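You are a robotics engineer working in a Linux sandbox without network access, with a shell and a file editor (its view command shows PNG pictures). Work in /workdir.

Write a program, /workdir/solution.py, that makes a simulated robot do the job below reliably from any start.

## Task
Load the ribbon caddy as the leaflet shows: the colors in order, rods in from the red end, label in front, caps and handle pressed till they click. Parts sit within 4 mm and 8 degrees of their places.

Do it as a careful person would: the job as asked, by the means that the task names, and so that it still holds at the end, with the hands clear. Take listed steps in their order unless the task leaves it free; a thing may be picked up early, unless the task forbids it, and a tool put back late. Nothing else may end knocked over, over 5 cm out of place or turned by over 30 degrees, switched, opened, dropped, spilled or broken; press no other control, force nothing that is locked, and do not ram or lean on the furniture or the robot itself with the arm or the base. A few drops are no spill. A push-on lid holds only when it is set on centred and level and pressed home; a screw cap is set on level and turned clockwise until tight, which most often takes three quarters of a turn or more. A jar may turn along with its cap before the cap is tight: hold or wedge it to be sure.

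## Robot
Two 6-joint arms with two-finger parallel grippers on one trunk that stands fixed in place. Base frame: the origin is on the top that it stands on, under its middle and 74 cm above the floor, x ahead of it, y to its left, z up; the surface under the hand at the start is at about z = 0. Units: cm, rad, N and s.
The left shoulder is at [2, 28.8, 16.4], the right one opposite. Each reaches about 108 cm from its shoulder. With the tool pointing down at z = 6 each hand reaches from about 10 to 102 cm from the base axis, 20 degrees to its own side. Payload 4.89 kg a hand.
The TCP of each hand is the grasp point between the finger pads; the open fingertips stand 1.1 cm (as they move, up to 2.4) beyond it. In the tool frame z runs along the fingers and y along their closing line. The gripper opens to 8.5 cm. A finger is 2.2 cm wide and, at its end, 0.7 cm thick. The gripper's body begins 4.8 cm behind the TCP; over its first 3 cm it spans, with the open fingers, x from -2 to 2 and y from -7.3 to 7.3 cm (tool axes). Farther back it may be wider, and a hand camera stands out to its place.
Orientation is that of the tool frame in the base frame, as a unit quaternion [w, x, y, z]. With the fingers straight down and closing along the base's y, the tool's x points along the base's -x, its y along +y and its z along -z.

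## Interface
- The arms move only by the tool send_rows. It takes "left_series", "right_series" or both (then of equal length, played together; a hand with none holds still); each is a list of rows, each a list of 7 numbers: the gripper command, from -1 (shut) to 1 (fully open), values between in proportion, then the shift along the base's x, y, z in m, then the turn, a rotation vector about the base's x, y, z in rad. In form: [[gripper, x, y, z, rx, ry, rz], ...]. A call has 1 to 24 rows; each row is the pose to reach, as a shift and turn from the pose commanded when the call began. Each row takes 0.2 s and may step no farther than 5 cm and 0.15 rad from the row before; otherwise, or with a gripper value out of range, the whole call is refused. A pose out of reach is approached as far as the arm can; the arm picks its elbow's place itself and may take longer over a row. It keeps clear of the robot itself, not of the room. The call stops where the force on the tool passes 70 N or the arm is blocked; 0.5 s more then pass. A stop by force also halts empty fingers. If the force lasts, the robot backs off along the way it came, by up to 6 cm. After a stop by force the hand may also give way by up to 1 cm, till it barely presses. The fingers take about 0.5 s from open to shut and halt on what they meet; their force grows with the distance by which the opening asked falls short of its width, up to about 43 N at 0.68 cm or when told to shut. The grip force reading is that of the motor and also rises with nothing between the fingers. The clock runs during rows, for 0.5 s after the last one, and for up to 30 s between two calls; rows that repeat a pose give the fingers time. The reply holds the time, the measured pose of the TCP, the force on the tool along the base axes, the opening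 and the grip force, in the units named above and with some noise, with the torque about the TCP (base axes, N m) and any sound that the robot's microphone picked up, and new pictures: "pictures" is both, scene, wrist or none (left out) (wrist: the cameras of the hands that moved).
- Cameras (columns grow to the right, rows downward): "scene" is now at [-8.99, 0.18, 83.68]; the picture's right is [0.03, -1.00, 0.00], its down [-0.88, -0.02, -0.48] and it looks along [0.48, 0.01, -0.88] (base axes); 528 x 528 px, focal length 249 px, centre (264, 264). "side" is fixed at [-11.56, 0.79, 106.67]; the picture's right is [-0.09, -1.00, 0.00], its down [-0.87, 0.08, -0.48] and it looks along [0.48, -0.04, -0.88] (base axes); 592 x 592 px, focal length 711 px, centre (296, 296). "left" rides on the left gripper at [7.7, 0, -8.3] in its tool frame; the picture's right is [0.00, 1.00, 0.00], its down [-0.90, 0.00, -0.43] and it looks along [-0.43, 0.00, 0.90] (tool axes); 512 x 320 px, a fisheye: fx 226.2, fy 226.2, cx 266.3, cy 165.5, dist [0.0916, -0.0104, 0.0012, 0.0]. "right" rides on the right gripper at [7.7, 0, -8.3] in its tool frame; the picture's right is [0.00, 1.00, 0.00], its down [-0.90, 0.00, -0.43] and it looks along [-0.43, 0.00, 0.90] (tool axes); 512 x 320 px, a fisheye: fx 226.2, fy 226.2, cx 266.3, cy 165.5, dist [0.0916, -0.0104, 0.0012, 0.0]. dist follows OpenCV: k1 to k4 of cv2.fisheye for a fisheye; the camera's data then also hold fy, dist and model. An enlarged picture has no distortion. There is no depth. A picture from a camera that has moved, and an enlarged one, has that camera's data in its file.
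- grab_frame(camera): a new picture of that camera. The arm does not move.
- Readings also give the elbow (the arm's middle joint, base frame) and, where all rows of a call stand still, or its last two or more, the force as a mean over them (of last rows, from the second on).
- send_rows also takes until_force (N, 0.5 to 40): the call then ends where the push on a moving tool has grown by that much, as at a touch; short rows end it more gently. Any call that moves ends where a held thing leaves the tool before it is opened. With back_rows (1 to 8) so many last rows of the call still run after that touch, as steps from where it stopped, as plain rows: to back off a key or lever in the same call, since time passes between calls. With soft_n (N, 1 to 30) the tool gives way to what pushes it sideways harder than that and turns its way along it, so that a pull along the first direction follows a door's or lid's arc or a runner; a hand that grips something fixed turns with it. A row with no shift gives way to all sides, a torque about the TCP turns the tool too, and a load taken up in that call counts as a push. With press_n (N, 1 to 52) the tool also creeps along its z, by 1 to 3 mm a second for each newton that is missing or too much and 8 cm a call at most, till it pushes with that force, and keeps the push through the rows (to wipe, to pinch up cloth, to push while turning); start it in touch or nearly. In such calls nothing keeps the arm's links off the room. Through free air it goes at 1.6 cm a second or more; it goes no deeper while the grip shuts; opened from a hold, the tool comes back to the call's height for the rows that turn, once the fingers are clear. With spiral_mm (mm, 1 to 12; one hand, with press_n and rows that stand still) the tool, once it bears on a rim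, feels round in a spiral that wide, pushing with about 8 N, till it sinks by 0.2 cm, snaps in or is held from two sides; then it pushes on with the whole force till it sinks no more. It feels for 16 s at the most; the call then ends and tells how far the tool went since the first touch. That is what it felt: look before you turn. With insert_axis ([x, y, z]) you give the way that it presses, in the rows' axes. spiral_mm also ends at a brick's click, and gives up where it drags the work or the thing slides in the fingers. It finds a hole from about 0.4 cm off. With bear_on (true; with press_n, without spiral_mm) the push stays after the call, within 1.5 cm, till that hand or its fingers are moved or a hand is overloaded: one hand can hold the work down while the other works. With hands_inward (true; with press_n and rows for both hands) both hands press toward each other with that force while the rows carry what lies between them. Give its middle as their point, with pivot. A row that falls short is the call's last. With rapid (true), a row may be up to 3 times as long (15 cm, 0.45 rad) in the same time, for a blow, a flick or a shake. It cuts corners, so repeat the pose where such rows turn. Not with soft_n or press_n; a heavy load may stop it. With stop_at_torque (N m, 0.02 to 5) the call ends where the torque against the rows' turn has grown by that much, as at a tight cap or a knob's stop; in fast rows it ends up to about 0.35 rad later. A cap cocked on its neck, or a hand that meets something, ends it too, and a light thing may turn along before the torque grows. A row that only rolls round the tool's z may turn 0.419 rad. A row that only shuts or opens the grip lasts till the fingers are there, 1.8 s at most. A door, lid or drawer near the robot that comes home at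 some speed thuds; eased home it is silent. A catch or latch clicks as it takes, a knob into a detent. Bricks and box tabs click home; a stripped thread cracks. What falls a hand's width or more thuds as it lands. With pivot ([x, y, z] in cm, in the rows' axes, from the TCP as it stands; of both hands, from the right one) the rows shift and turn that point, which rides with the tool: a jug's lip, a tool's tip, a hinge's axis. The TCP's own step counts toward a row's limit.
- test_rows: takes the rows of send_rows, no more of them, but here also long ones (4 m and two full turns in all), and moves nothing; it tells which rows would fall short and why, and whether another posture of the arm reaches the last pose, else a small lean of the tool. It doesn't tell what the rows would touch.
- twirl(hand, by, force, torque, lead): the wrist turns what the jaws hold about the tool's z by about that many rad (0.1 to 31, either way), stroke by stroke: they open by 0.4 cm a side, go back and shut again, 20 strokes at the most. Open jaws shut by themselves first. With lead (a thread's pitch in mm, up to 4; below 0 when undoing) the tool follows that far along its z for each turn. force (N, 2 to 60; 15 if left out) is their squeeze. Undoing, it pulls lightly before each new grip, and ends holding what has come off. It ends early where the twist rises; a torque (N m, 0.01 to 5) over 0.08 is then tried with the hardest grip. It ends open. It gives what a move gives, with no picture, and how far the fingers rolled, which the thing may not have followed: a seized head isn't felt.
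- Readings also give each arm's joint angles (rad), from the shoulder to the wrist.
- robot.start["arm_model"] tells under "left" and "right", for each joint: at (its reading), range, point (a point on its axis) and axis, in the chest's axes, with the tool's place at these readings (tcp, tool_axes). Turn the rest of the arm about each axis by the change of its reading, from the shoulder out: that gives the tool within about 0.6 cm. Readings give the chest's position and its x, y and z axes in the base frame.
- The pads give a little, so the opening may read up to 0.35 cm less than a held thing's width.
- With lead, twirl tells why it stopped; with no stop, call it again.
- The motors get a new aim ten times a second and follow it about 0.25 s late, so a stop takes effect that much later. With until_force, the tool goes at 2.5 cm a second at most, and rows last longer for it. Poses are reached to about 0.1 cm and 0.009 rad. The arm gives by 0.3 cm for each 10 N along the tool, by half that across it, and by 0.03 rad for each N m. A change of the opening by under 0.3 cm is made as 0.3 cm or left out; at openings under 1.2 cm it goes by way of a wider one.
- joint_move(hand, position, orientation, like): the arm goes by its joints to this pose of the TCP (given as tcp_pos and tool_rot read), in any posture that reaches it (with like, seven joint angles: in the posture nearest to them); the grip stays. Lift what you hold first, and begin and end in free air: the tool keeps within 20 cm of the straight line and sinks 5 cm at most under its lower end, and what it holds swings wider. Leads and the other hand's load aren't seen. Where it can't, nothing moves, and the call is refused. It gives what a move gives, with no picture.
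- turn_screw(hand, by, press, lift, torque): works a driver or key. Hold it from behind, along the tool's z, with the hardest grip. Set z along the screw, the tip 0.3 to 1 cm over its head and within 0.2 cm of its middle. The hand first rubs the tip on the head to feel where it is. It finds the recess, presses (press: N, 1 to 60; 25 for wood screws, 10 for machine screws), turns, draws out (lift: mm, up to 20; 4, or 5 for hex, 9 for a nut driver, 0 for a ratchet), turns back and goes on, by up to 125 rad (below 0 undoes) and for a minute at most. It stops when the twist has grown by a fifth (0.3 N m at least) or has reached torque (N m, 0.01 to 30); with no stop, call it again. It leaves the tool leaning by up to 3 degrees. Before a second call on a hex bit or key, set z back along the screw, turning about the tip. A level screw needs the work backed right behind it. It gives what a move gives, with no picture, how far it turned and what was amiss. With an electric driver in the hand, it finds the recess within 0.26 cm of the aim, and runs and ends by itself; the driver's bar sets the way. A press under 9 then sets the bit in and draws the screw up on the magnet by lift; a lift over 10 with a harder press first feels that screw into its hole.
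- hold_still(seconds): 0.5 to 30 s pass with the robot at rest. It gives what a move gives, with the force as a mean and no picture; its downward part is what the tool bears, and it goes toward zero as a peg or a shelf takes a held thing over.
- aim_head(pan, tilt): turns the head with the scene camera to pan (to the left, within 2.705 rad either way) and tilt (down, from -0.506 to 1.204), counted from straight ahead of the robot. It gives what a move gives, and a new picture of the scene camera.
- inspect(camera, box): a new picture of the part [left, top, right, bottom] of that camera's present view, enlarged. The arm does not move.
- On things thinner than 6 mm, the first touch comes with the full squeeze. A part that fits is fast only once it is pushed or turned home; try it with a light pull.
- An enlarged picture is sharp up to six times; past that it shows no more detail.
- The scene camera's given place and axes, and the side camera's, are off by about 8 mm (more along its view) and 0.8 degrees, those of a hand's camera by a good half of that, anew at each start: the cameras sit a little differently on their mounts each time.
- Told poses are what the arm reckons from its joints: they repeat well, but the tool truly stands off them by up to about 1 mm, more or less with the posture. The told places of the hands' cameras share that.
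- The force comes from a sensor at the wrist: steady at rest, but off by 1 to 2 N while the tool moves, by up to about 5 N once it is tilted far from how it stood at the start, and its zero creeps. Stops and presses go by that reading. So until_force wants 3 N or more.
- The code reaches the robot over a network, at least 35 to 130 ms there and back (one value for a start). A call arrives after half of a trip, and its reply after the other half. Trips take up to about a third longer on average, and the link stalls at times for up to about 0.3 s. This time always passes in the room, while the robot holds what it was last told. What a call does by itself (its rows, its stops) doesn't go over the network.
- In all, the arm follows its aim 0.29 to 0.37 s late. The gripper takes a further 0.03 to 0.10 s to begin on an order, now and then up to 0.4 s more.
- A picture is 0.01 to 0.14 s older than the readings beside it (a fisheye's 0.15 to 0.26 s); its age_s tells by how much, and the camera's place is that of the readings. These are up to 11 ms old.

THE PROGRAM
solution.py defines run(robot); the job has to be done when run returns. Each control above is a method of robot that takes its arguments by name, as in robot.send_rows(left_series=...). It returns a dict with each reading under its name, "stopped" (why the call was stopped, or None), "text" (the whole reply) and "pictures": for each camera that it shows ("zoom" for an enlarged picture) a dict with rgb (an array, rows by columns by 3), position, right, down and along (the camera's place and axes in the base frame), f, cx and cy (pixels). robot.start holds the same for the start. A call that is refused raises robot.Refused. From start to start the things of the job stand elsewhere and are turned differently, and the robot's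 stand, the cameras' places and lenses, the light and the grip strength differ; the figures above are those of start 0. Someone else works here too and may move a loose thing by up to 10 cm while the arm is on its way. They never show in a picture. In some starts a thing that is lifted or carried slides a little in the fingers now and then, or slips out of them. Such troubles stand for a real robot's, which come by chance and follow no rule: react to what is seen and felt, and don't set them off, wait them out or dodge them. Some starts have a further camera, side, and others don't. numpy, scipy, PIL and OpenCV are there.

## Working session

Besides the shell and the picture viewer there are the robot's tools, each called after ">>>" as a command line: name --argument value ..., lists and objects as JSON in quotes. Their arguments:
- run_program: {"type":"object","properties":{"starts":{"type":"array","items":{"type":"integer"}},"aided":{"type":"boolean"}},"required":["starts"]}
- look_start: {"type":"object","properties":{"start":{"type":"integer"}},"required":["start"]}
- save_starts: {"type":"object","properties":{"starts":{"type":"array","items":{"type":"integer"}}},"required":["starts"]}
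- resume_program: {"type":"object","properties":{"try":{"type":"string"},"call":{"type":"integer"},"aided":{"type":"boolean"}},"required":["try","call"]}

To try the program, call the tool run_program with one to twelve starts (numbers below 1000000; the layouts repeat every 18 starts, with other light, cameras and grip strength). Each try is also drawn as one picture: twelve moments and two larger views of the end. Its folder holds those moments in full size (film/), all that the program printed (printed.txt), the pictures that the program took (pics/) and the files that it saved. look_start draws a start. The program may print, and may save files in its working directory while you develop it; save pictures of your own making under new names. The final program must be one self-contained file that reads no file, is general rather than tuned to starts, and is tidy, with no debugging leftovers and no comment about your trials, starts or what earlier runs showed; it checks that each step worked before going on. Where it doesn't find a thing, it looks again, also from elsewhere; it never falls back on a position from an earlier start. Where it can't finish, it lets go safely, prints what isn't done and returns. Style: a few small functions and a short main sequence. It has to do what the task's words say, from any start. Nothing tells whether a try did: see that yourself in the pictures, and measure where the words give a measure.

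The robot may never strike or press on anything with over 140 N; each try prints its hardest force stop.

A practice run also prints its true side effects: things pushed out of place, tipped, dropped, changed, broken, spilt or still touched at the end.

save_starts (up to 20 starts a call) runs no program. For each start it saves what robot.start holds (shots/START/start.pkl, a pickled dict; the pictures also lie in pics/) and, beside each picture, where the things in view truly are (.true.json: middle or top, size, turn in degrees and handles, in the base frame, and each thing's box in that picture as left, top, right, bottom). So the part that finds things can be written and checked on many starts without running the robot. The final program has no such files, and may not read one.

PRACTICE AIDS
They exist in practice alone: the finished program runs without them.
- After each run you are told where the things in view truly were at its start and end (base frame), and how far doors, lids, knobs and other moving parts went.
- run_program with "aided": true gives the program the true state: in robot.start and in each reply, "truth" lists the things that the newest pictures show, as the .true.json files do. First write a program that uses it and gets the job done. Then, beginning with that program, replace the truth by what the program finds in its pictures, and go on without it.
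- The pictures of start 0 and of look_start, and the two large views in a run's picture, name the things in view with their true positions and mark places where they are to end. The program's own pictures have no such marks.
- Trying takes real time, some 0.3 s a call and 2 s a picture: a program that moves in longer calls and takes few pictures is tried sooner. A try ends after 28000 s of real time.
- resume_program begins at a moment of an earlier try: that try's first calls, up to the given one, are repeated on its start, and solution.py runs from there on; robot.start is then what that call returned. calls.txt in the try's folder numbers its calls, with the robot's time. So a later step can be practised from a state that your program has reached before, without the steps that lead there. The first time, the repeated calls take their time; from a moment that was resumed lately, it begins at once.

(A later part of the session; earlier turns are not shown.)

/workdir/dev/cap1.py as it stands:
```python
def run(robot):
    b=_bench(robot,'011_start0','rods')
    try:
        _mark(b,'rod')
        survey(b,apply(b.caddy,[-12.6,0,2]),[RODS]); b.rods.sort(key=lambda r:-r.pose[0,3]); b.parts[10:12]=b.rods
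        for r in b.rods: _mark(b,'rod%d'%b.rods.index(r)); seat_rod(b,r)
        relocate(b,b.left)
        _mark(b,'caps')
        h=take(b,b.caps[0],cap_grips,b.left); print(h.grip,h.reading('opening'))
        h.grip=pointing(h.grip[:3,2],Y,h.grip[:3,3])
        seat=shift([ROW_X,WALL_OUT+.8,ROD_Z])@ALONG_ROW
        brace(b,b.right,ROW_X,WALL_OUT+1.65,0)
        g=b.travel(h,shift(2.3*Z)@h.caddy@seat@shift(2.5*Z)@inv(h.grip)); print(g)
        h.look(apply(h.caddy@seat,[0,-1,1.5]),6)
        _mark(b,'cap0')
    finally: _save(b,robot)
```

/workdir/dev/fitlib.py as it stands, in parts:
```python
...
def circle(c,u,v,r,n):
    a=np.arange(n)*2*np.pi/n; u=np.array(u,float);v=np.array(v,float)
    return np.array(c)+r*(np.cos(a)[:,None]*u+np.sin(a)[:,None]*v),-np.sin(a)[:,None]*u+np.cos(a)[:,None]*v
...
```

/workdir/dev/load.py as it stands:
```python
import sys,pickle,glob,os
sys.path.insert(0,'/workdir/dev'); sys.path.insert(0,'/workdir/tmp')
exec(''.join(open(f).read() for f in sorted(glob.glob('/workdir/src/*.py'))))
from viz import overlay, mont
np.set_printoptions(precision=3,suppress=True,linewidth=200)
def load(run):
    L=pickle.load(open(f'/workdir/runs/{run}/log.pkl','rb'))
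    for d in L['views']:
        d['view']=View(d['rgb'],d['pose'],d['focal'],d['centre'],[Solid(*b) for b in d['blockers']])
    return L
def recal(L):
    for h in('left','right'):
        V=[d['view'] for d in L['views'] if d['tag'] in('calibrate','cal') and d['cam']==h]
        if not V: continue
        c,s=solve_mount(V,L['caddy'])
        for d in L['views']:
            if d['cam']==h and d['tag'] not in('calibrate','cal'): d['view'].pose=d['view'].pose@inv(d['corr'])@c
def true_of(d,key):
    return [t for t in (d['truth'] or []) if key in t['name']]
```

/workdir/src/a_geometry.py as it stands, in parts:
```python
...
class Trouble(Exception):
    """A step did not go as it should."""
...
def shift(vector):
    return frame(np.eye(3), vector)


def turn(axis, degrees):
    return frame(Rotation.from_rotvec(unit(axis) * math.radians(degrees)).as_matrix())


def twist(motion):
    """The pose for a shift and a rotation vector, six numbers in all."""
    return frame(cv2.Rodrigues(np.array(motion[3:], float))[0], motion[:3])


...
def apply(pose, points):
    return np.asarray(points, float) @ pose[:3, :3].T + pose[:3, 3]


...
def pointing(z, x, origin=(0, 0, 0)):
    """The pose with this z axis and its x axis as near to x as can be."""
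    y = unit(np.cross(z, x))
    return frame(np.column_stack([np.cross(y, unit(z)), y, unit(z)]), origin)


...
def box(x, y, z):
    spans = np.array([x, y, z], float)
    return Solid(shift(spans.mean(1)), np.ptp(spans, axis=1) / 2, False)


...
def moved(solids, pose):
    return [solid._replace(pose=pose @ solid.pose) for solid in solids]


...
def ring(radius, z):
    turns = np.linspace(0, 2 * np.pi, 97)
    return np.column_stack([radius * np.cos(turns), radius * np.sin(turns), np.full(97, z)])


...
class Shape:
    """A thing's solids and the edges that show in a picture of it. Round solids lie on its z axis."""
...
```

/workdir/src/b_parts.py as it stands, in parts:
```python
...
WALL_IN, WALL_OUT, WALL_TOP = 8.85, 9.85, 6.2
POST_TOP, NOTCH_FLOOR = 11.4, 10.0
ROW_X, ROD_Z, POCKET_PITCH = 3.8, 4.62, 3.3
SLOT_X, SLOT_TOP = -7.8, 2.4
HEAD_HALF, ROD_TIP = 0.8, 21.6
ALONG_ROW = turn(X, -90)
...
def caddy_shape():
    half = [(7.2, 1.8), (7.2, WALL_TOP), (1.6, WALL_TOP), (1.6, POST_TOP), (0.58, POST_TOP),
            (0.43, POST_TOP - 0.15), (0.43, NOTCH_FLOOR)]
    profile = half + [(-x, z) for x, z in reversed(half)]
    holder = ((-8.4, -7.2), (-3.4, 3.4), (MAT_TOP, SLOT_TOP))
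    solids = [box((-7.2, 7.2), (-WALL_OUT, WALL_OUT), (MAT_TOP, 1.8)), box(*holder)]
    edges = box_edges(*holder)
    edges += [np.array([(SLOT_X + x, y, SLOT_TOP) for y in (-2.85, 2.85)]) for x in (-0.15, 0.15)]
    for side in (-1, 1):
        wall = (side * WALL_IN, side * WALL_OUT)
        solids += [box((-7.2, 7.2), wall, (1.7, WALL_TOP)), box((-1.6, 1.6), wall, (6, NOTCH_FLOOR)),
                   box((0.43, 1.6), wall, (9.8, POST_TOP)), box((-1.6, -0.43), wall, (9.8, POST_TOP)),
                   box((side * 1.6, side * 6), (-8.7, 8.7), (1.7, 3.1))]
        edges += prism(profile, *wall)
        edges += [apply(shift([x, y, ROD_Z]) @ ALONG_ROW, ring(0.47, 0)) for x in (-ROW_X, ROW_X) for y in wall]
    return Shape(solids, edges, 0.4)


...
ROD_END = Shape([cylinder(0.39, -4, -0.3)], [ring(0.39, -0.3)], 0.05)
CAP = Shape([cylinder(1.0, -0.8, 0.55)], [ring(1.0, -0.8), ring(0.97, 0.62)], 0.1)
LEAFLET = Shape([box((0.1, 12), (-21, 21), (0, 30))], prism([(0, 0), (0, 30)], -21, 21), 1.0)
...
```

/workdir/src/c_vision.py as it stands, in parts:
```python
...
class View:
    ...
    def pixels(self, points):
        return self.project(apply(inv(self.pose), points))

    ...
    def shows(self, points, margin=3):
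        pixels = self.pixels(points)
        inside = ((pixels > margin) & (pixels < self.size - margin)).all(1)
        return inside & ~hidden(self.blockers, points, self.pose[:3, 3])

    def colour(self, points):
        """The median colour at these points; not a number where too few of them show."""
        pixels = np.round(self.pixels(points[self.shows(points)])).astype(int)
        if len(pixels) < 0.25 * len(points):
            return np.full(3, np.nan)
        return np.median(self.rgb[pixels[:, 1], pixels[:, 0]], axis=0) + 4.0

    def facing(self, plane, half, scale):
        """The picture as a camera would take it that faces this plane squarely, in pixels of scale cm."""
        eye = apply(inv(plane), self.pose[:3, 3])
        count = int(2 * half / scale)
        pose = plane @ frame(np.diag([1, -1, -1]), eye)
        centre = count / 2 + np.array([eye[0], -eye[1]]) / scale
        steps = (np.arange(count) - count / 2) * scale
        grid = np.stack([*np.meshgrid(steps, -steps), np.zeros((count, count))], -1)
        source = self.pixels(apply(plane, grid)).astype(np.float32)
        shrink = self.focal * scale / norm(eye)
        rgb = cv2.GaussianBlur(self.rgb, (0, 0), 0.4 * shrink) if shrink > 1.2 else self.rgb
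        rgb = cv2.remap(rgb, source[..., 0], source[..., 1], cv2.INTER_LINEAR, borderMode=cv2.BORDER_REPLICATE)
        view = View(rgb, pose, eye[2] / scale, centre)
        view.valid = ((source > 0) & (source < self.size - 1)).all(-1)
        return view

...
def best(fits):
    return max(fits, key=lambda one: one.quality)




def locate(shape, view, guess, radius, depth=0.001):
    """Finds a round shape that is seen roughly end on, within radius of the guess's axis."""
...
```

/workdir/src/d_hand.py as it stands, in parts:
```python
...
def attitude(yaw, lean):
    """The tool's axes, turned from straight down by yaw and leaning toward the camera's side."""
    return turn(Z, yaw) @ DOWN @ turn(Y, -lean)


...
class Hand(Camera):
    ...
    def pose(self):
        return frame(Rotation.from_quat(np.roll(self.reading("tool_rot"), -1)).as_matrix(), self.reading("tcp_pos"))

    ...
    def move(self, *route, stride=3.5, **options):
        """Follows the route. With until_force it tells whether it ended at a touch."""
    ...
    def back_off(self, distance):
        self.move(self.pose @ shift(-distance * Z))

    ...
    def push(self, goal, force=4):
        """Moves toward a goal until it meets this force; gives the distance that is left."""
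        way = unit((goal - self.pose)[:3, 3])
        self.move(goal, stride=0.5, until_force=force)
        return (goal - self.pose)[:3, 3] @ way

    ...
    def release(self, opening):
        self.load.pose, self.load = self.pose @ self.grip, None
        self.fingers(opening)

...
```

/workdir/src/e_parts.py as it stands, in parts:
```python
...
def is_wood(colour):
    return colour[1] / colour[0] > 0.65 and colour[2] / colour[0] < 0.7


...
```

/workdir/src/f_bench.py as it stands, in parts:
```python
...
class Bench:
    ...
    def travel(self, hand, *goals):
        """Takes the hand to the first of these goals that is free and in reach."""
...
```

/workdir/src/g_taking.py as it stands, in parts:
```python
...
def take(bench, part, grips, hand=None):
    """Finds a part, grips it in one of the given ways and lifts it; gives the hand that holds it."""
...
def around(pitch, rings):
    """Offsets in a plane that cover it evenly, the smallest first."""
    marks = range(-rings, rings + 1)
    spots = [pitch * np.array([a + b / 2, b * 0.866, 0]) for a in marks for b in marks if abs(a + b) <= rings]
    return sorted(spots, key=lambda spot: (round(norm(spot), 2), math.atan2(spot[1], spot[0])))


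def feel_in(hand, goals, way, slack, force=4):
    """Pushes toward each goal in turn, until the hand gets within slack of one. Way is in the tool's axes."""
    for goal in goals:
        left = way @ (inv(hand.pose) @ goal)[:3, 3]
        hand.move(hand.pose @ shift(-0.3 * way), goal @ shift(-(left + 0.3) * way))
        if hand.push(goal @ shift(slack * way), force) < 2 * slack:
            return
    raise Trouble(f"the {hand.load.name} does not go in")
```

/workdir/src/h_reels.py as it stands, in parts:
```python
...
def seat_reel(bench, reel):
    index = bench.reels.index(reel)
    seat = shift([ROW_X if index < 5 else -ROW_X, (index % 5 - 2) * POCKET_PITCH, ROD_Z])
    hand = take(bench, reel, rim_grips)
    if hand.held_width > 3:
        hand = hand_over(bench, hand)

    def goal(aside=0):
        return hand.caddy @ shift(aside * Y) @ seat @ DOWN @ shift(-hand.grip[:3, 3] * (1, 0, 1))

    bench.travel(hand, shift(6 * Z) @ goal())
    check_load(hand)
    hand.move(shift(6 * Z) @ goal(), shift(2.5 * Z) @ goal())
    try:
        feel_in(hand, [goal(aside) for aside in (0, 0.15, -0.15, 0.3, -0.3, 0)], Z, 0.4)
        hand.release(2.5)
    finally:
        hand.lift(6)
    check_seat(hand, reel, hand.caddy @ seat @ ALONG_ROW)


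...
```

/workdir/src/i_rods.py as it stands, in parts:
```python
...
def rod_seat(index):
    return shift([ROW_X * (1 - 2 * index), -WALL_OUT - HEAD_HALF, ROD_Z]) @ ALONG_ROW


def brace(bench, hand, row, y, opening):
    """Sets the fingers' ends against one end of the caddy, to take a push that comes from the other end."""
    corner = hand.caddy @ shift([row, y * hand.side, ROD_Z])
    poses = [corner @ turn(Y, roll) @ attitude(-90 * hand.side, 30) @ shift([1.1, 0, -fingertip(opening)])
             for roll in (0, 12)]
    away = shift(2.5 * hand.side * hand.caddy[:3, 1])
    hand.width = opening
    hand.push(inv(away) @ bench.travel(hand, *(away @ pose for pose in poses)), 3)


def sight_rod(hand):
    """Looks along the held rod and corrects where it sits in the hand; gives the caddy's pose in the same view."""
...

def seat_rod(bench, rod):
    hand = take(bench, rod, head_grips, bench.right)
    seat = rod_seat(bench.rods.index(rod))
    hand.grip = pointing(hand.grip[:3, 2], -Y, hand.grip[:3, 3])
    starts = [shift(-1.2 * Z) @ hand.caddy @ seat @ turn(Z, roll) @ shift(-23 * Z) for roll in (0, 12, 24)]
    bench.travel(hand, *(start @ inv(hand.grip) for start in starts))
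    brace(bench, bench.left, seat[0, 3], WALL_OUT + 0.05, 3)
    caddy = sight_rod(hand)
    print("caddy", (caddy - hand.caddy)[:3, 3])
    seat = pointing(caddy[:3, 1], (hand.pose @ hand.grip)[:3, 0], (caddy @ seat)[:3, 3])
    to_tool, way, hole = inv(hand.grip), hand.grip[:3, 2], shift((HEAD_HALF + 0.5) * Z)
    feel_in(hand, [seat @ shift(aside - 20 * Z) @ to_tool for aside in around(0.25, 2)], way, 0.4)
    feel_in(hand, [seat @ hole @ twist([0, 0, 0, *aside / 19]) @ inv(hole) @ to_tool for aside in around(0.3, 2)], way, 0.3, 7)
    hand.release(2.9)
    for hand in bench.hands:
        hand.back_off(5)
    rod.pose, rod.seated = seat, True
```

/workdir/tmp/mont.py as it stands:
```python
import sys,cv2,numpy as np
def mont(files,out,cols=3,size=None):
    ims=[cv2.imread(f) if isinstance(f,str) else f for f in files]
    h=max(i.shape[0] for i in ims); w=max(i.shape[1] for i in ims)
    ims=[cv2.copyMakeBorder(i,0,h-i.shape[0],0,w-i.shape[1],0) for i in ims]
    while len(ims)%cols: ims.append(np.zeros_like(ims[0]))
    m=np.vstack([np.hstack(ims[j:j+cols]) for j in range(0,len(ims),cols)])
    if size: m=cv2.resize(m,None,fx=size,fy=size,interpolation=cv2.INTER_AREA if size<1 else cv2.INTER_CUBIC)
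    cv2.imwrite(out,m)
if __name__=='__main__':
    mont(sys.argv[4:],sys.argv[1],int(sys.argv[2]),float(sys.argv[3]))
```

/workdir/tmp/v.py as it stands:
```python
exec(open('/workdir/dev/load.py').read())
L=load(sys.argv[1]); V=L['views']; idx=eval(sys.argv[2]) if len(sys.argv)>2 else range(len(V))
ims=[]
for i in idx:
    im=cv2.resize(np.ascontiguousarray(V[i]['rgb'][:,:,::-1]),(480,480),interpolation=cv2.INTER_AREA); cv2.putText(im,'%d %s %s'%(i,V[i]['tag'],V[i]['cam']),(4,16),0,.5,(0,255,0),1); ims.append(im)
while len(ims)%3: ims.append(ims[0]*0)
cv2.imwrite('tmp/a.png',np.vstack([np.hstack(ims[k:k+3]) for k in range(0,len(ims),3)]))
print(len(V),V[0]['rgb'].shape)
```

View /workdir/tmp/a.png

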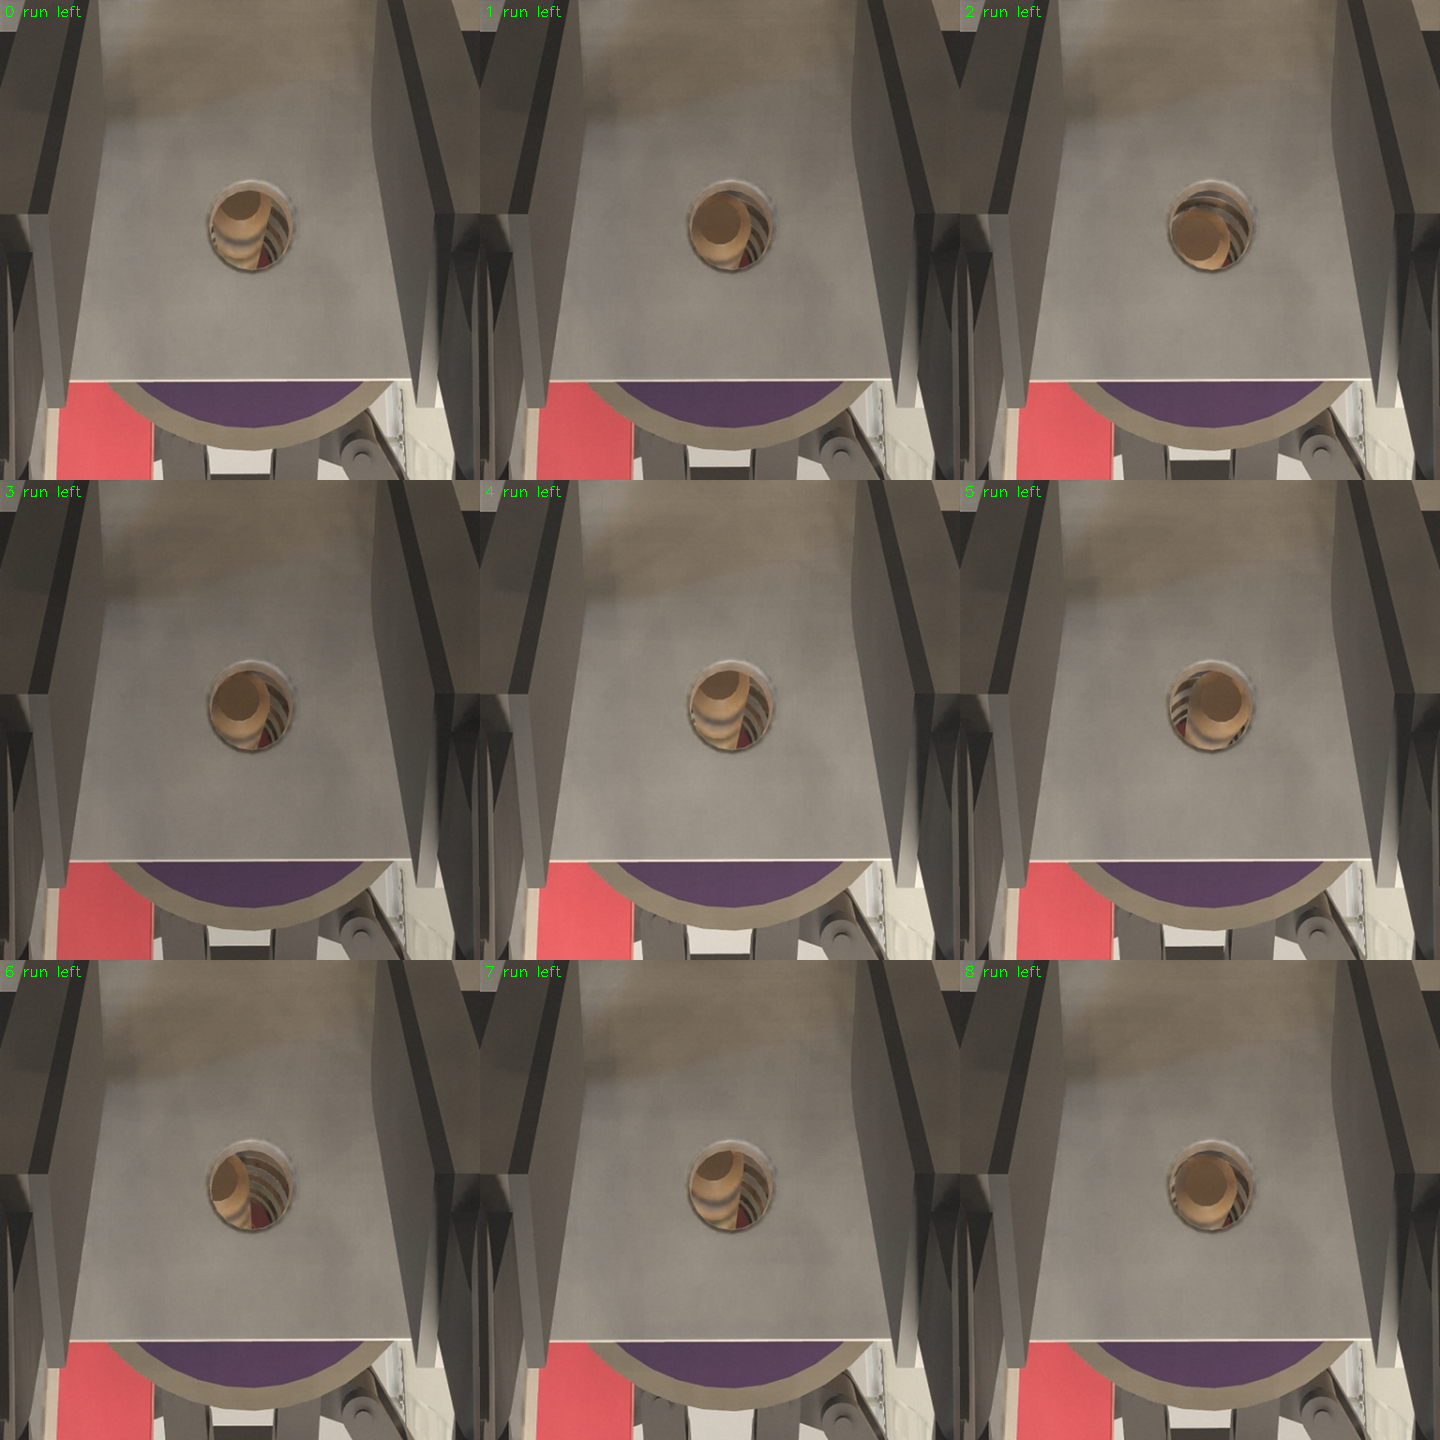

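```bash
cd /workdir && cat dev/viz.py && python3 - <<'EOF'
import re
p='src/c_vision.py'; s=open(p).read()
s=s.replace("""        grid = np.stack([*np.meshgrid(steps, -steps), np.zeros((count, count))], -1)
        source = self.pixels(apply(plane, grid)).astype(np.float32)
""","""        grid = apply(plane, np.stack([*np.meshgrid(steps, -steps), np.zeros((count, count))], -1))
        source = self.pixels(grid).astype(np.float32)
""")
s=s.replace("""        view.valid = ((source > 0) & (source < self.size - 1)).all(-1)
""","""        view.valid = self.shows(grid.reshape(-1, 3), 0).reshape(count, count)
""")
s=s.replace("""one.quality)




def locate""","""one.quality)


def locate""")
open(p,'w').write(s)
p='src/b_parts.py'; s=open(p).read()
s=s.replace("3.8, 4.62, 3.3","3.8, 4.6, 3.3").replace("ring(0.47, 0)","ring(0.5, 0)")
s=s.replace("""CAP = Shape(""","""ROD_FACE = Shape([], [ring(0.27, 0), ring(0.39, -0.3)], 0.03)
HOLE = Shape([], [ring(0.5, 0)], 0.04)
HOLE_WALL = [box((0.42, 3), (-3, 3), (-1, 0))._replace(pose=turn(Z, degrees) @ shift([1.71, 0, -0.5]))
             for degrees in range(0, 360, 30)]
CAP = Shape(""")
open(p,'w').write(s)
EOF
cat > tmp/t.py <<'EOF'
exec(open('/workdir/dev/load.py').read())
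import time
L=load('021_start0'); ims=[]
for d in L['views']:
    v=d['view']; t=time.time()
    g=d['caddy']@shift([ROW_X,WALL_OUT,ROD_Z])@ALONG_ROW
    h=locate(HOLE,v,g,1)
    v.blockers=moved(HOLE_WALL,h.pose)
    tip=locate(ROD_FACE,v,h.pose@shift(-1.5*Z),.5)
    print(round(h.quality,2),(inv(g)@h.pose)[:3,3],round(tip.quality,2),(inv(h.pose)@tip.pose)[:3,3],time.time()-t)
    im=cv2.resize(v.rgb[150:350,170:370,::-1].copy(),None,fx=2.4,fy=2.4,interpolation=cv2.INTER_CUBIC)
    for s,p in((HOLE,h.pose),(ROD_FACE,tip.pose)):
        for q in v.pixels(apply(p,s.points)): cv2.circle(im,tuple(np.round((q-[170,150]+.5)*2.4-.5).astype(int).tolist()),1,(0,255,0),-1)
    ims.append(im)
cv2.imwrite('tmp/a.png',np.vstack([np.hstack(ims[k:k+3]) for k in range(0,9,3)]))
EOF
python3 tmp/t.py
```

```text
import sys; sys.path.insert(0,'/workdir/tmp')
from mont import mont
import cv2, numpy as np
def overlay(view,items,scale=1):
    im=cv2.resize(np.ascontiguousarray(view.rgb[:,:,::-1]),None,fx=scale,fy=scale,interpolation=cv2.INTER_CUBIC)
    for k,(shape,pose) in enumerate(items):
        _,px,_=view.trace(shape,np.linalg.inv(view.pose)@pose)
        for u in (px+.5)*scale-.5: cv2.circle(im,tuple(np.round(u*16).astype(int)),10,(0,255,0),-1,cv2.LINE_AA,4)
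    return im
0.52 [ 0.082 -0.066 -0.   ] 0.25 [-0.14   0.142 -1.5  ] 0.10262703895568848
0.52 [ 0.08  -0.066 -0.   ] 0.34 [-0.108  0.162 -1.5  ] 0.09430623054504395
0.55 [ 0.08  -0.067 -0.   ] 0.32 [-0.07   0.044 -1.5  ] 0.09215641021728516
0.51 [ 0.081 -0.066 -0.   ] 0.36 [-0.123  0.205 -1.5  ] 0.09538769721984863
0.51 [ 0.083 -0.065 -0.   ] 0.3 [-0.131  0.138 -1.5  ] 0.09362030029296875
0.49 [ 0.081 -0.066 -0.   ] 0.36 [ 0.143  0.189 -1.5  ] 0.094482421875
0.53 [ 0.081 -0.065 -0.   ] 0.37 [-0.375  0.142 -1.5  ] 0.08989310264587402
0.56 [ 0.082 -0.066 -0.   ] 0.28 [-0.176  0.266 -1.5  ] 0.09346890449523926
0.51 [ 0.083 -0.066 -0.   ] 0.34 [-0.041  0.14  -1.5  ] 0.09430456161499023
```

View /workdir/tmp/a.png

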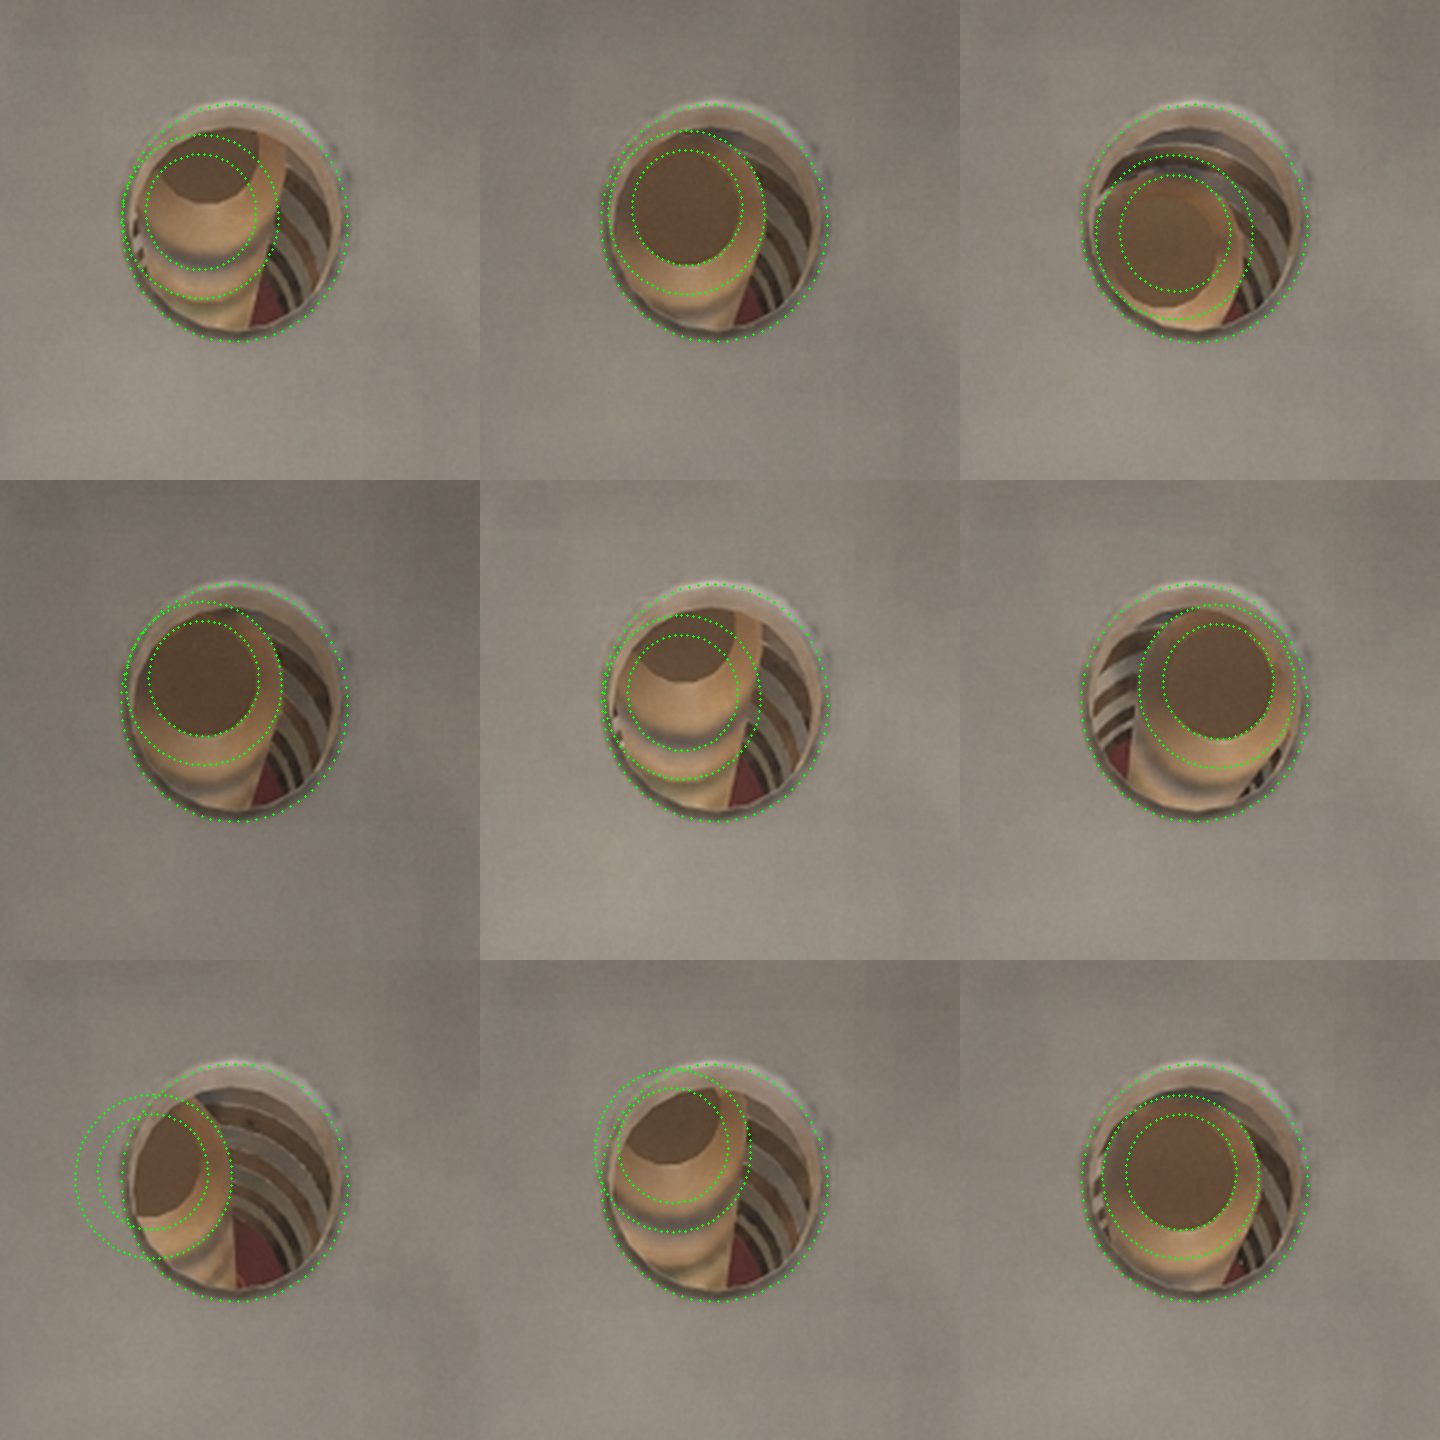

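```bash
cd /workdir && cat > tmp/t.py <<'EOF'
exec(open('/workdir/dev/load.py').read())
import time
def sight_tip(view, hole):
    flat = view.facing(hole @ shift(-1.5 * Z), 0.6, 0.01)
    mean, square = (cv2.blur(flat.smooth ** power, (13, 13)) for power in (1, 2))
    rows, columns = np.indices(flat.valid.shape)
    spots = flat.ground2(np.stack([columns, rows], -1))
    return
L=load(sys.argv[1]); ims=[]
for d in L['views']:
    v=d['view']; t=time.time()
    g=d['caddy']@shift([ROW_X,WALL_OUT,ROD_Z])@ALONG_ROW
    h=locate(HOLE,v,g,1)
    spots=np.stack(np.meshgrid(*[np.arange(-.45,.46,.015)]*2),-1)
    px=v.pixels(apply(h.pose,np.insert(spots,2,-1.5,axis=2))).astype(np.float32)
    patch=cv2.remap(v.smooth,px[...,0],px[...,1],cv2.INTER_LINEAR)
    mean,square=(cv2.blur(patch**p,(9,9)) for p in (1,2))
    var=(square-mean**2).sum(2)
    col=(mean**2).transpose(2,0,1)
    wood=(col[1]/col[0]>.6)&(col[2]/col[0]<.7)
    w=wood*(norm(spots,axis=2)<.42)/(var+3)**2
    off=(w[...,None]*spots).sum((0,1))/w.sum()
    print(off,np.percentile(var,[0,5,20,50]),np.median(col[1]/col[0]),np.median(col[2]/col[0]))
    im=cv2.resize(v.rgb[150:350,170:370,::-1].copy(),None,fx=2.4,fy=2.4,interpolation=cv2.INTER_CUBIC)
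    for s,p in((HOLE,h.pose),(ROD_FACE,h.pose@shift([*off,-1.5]))):
        for q in v.pixels(apply(p,s.points)): cv2.circle(im,tuple(np.round((q-[170,150]+.5)*2.4-.5).astype(int).tolist()),1,(0,255,0),-1)
    im[:122,:122]=cv2.resize((w/w.max()*255).astype(np.uint8)[::-1],(122,122))[...,None]
    ims.append(im)
cv2.imwrite('tmp/a.png',np.vstack([np.hstack(ims[k:k+3]) for k in range(0,9,3)])[::1,::1])
im=cv2.imread('tmp/a.png'); cv2.imwrite('tmp/a.png',cv2.resize(im,None,fx=.6,fy=.6,interpolation=cv2.INTER_AREA))
EOF
python3 tmp/t.py 021_start0
```

```text
[-0.078  0.335] [  0.595   2.652 112.594 325.465] 0.8239695 0.64385027
[-0.124  0.17 ] [  0.475   1.078  17.62  248.701] 0.79793286 0.6035347
[-0.13  -0.035] [  0.663   1.711  15.397 286.188] 0.8178723 0.6490614
[-0.128  0.197] [  0.494   1.223  30.176 238.816] 0.79834557 0.60426044
[-0.086  0.336] [  0.512   4.732 123.475 351.557] 0.8234803 0.6452759
[0.138 0.19 ] [  0.701   1.463  17.884 303.283] 0.8076912 0.62683195
[-0.3   0.16] [  0.524   3.479  98.613 268.64 ] 0.8208424 0.65014607
[-0.143  0.327] [  0.631   5.009 132.48  346.374] 0.8223314 0.64645314
[-0.053  0.151] [  0.59    1.349  12.88  209.037] 0.80037606 0.60795575
```

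View /workdir/tmp/a.png

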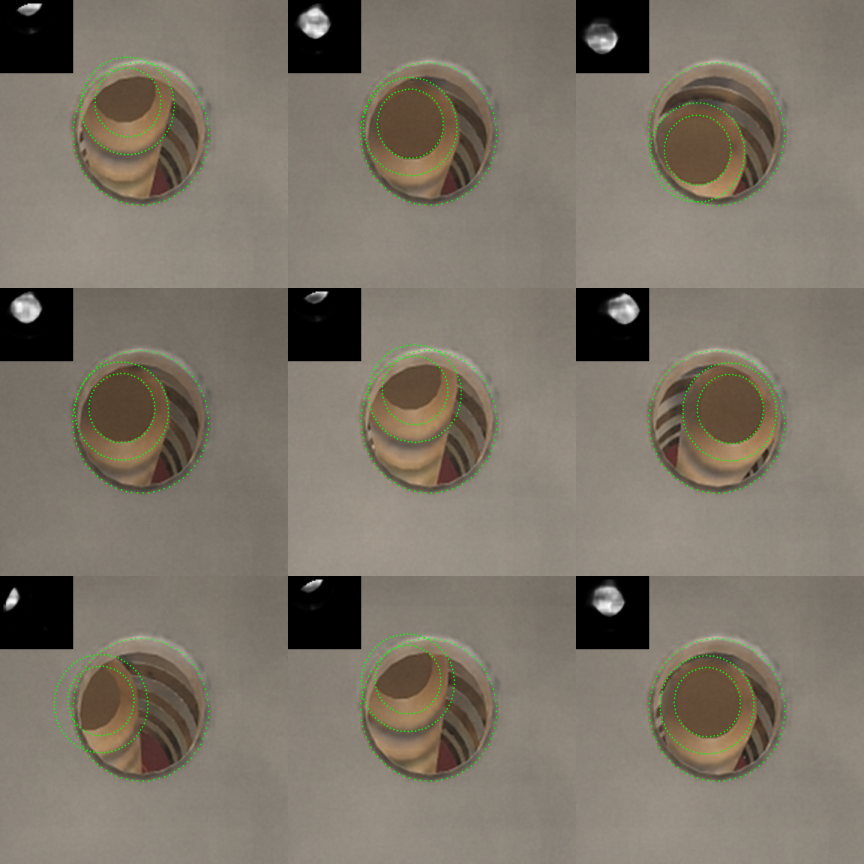

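```bash
cd /workdir && python3 - <<'EOF'
p='src/c_vision.py'; s=open(p).read()
s=s.replace("""        view.valid = self.shows(grid.reshape(-1, 3), 0).reshape(count, count)
""","""        view.valid = ((source > 0) & (source < self.size - 1)).all(-1)
""")
open(p,'w').write(s)
p='src/b_parts.py'; s=open(p).read()
a=s.index('ROD_FACE ='); b=s.index('CAP = Shape')
s=s[:a]+"HOLE = Shape([], [ring(0.5, 0)], 0.04)\n"+s[b:]
open(p,'w').write(s)
p='src/e_parts.py'; s=open(p).read()
s=s.replace("    return colour[1] / colour[0] > 0.65 and colour[2] / colour[0] < 0.7","    return (colour[..., 1] > 0.62 * colour[..., 0]) & (colour[..., 2] < 0.7 * colour[..., 0])")
open(p,'w').write(s)
p='src/i_rods.py'; s=open(p).read()
a=s.index('def seat_rod')
s=s[:a]+'''def sight_tip(hand, hole):
    """Looks in through the white wall's hole; gives how far off its axis the rod's even end face stands."""
    view = hand.look(hole[:3, 3], 3)
    hole = locate(HOLE, view, hole, 1).pose
    spots = np.insert(np.stack(np.meshgrid(*[np.arange(-0.45, 0.46, 0.015)] * 2), -1), 2, 0, axis=2)
    pixels = view.pixels(apply(hole @ shift(-1.5 * Z), spots)).astype(np.float32)
    patch = cv2.remap(view.smooth, pixels[..., 0], pixels[..., 1], cv2.INTER_LINEAR)
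    mean, square = (cv2.blur(patch ** power, (9, 9)) for power in (1, 2))
    evenness = is_wood(mean ** 2) * (norm(spots, axis=2) < 0.42) / ((square - mean ** 2).sum(2) + 3) ** 2
    return hole[:3, :3] @ np.average(spots.reshape(-1, 3), 0, evenness.ravel() + 1e-12)


def thread(hand, watcher, seat, far_hole):
    """Passes the held rod through the red wall, the reels and the white wall, steering by the other camera."""
    to_tool, way, pivot = inv(hand.grip), hand.grip[:3, 2], seat @ shift((HEAD_HALF + 0.5) * Z)

    def steered(rod, aside):
        """The rod's pose, turned about the red hole so that its tip moves aside."""
        return pivot @ twist([0, 0, 0, *np.cross(Z, aside) / 18]) @ inv(pivot) @ rod

    feel_in(hand, [seat @ shift(aside - 20 * Z) @ to_tool for aside in around(0.25, 2)], way, 0.4, 4, 0.7)
    feel_in(hand, [steered(seat, aside) @ shift(-3 * Z) @ to_tool for aside in around(0.4, 1)], way, 0.3, 6, 0.7)
    for look in range(20):
        offset = sight_tip(watcher, far_hole) @ seat[:3, :3]
        print("tip", offset)
        if norm(offset) > 0.12 and look % 4 < 3:
            hand.move(steered(hand.pose @ hand.grip, -offset) @ to_tool)
            continue
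        before = hand.pose
        if hand.push(before @ shift(2.9 * way), 6) < 0.7:
            return
        hand.move(before)
    raise Trouble("the rod does not go through the white wall")


def seat_rod(bench, rod):
    hand, helper = take(bench, rod, head_grips, bench.right), bench.left
    seat = rod_seat(bench.rods.index(rod))
    hand.grip = pointing(hand.grip[:3, 2], -Y, hand.grip[:3, 3])
    starts = [shift(-1.2 * Z) @ hand.caddy @ seat @ turn(Z, roll) @ shift(-23 * Z) for roll in (0, 12, 24)]
    bench.travel(hand, *(start @ inv(hand.grip) for start in starts))
    brace(bench, helper, seat[0, 3], WALL_OUT + 0.05, 3)
    caddy = sight_rod(hand)
    print("caddy", (caddy - hand.caddy)[:3, 3])
    far_hole = helper.caddy @ shift([seat[0, 3], WALL_OUT, ROD_Z]) @ ALONG_ROW
    seat = pointing(caddy[:3, 1], (hand.pose @ hand.grip)[:3, 0], (caddy @ seat)[:3, 3])
    thread(hand, helper, seat, far_hole)
    hand.release(2.9)
    for hand in bench.hands:
        hand.back_off(5)
    rod.pose, rod.seated = seat, True


'''
s=s.replace("attitude(-90 * hand.side, 30)","attitude(-90 * hand.side, 40)")
open(p,'w').write(s)
p='src/g_taking.py'; s=open(p).read()
s=s.replace("def feel_in(hand, goals, way, slack, force=4):","def feel_in(hand, goals, way, slack, force, retreat):")
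s=s.replace("hand.move(hand.pose @ shift(-0.3 * way), goal @ shift(-(left + 0.3) * way))","hand.move(hand.pose @ shift(-retreat * way), goal @ shift(-(left + retreat) * way))")
open(p,'w').write(s)
p='src/h_reels.py'; s=open(p).read()
s=s.replace("-0.3, 0)], Z, 0.4)","-0.3, 0)], Z, 0.4, 4, 0.4)")
open(p,'w').write(s)
EOF
./build.sh dev/cap1.py
```

```text
(no output)
```

>>> resume_program --try "011_start0" --call 353 --aided true

```text
start 0: the program ran to its end; ended at 594 s after 109 calls; force stops 0; side effects: rc cap0 is still touched; picture: runs/022_start0/film.png
truly, at the start (base frame, cm): purple satin reel middle [28.0, -19.7, 1.7], turned -90.0 degrees; blue satin reel middle [29.0, 15.3, 1.7], turned 73.0 degrees; green satin reel middle [30.9, -34.4, 1.7], turned 121.0 degrees; yellow satin reel middle [37.0, 13.8, 1.7], turned -90.0 degrees; black satin reel middle [39.3, -22.6, 1.7], turned 45.0 degrees; white satin reel middle [14.7, 28.5, 1.7], turned 116.0 degrees; pink satin reel middle [40.7, -31.3, 1.7], turned -138.0 degrees; red satin reel middle [36.6, 30.7, 1.4], turned -134.0 degrees; orange satin reel middle [25.4, -26.2, 1.7], turned -87.0 degrees; brown satin reel middle [43.3, 22.6, 1.4], turned -171.0 degrees; red headed rod middle [18.6, -2.9, 2.4], turned -180.0 degrees; red headed rod middle [15.0, -2.9, 2.4], turned -180.0 degrees; caddy label middle [18.0, -20.2, 2.8], turned -90.0 degrees; white rod cap middle [18.0, 12.3, 1.6], turned -90.0 degrees; white rod cap middle [17.0, 17.0, 1.6], turned 149.0 degrees; caddy handle middle [39.7, -2.7, 1.5], turned -90.0 degrees
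truly, at the end (base frame, cm): purple satin reel middle [33.3, 3.9, 4.6], turned 0.0 degrees; blue satin reel middle [33.3, 0.6, 4.6], turned 0.0 degrees; green satin reel middle [33.3, -2.7, 4.6], turned -180.0 degrees; yellow satin reel middle [33.3, -6.0, 4.6], turned -180.0 degrees; black satin reel middle [33.3, -9.3, 4.6], turned 0.0 degrees; white satin reel middle [25.7, 3.9, 4.6], turned 0.0 degrees; pink satin reel middle [25.7, 0.5, 4.6], turned -180.0 degrees; red satin reel middle [25.7, -2.7, 4.6], turned -180.0 degrees; orange satin reel middle [25.7, -6.0, 4.6], turned 0.0 degrees; brown satin reel middle [25.7, -9.3, 4.6], turned -180.0 degrees; red headed rod middle [33.4, -2.9, 4.5], turned -180.0 degrees; red headed rod middle [25.8, -3.0, 4.5], turned -180.0 degrees; caddy label middle [18.0, -20.2, 2.8], turned -90.0 degrees; white rod cap middle [33.3, 10.4, 7.0], turned -180.0 degrees; white rod cap middle [17.0, 17.0, 1.6], turned 149.0 degrees; caddy handle middle [39.7, -2.7, 1.5], turned -90.0 degrees
== rod call 353 t 471
== rod0 call 356 t 473
  [392] push right left 0.15 F [-2.   2.2 -0.4]
  [400] push left left -0.01 F [-1.   1.8  3.2]
sight 0.6386638056446137 0.8209277729218392 [-0.03  0.01  0.08] [0.06 0.01 0.13]
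caddy [ 0.03  0.   -0.03]
  [403] push right left 0.00 F [-2.4  0.1 -0.3]
  [406] push right left -0.01 F [-2.6  0.1 -1.2]
tip [-0.04  0.27  0.  ]
tip [0.09 0.09 0.  ]
tip [-0.07 -0.01  0.  ]
  [412] push right left -0.01 F [-3.4 -0.2 -3.3]
== rod1 call 415 t 525
  [421] push right left 0.15 F [-2.5  3.2  0.2]
  [431] push left left -0.00 F [-1.5  0.7  4.1]
sight 0.5959153911496171 0.8359188768493507 [-0.04 -0.02  0.13] [ 0.12 -0.02  0.18]
caddy [ 0.09  0.   -0.05]
  [434] push right left 0.05 F [-2.6  1.6 -1.4]
  [437] push right left 0.06 F [-2.9  1.3 -0.6]
tip [0.03 0.19 0.  ]
tip [-0.01  0.11  0.  ]
  [441] push right left -0.05 F [-2.9  2.  -1.4]
relocate 0.8265701571469297 [ 0.04  0.01 -0.  ] [0. 0. 0.]
== caps call 447 t 573
  [453] push left left -0.04 F [-3.5  0.7  3.3]
[[-0.56 -0.33  0.76 -0.73]
 [-0.5   0.87  0.    0.  ]
 [-0.66 -0.38 -0.65  2.08]
 [ 0.    0.    0.    1.  ]] 1.99
  [459] push right left 0.05 F [-4.4  0.6 -0.8]
[[-0.    1.    0.   33.26]
 [ 0.76  0.   -0.65 12.31]
 [-0.65 -0.   -0.76  7.93]
 [ 0.    0.    0.    1.  ]]
== cap0 call 462 t 594
```

```bash
cd /workdir && python3 tmp/v.py 022_start0 "[3,5,9,11,12,13]"; grep -c . runs/022_start0/calls.txt; tail -3 runs/022_start0/calls.txt | cut -c1-200
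```

```text
462
460 589.5 s test_rows
461 594.4 s send_rows
462 594.4 s inspectTraceback (most recent call last):
  File "/workdir/tmp/v.py", line 5, in <module>
    im=cv2.resize(np.ascontiguousarray(V[i]['rgb'][:,:,::-1]),(480,480),interpolation=cv2.INTER_AREA); cv2.putText(im,'%d %s %s'%(i,V[i]['tag'],V[i]['cam']),(4,16),0,.5,(0,255,0),1); ims.append(im)
                                       ~^^^
IndexError: list index out of range
```

View /workdir/tmp/a.png

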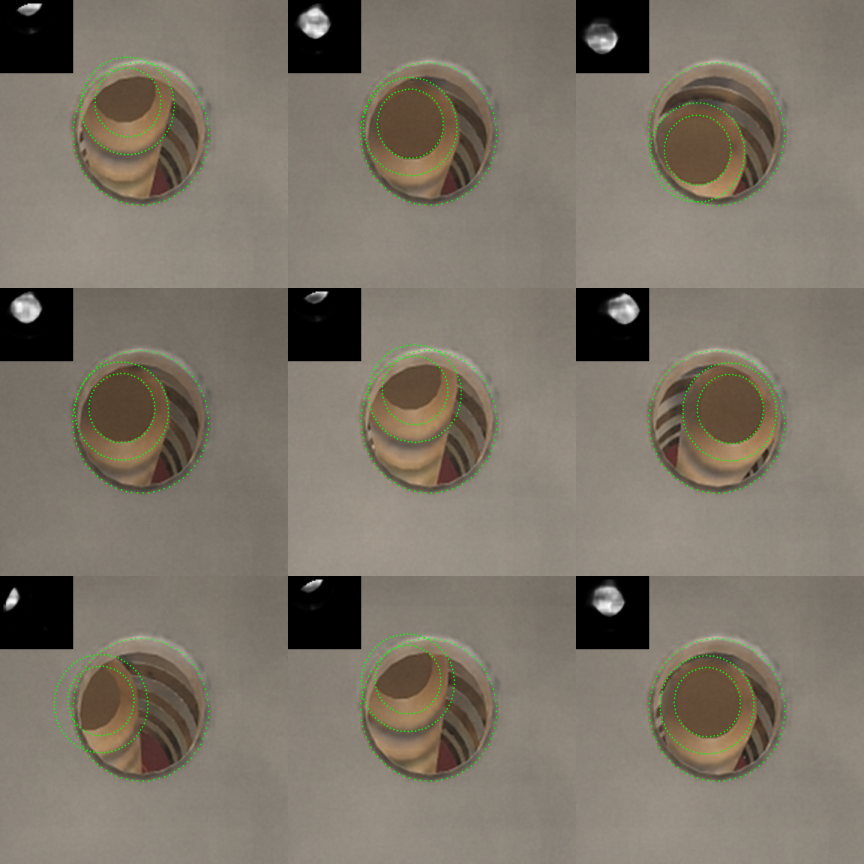

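```bash
cd /workdir && python3 tmp/v.py 022_start0 "[3,5,9,10,11,12]"
```

```text
13 (512, 512, 3)
```

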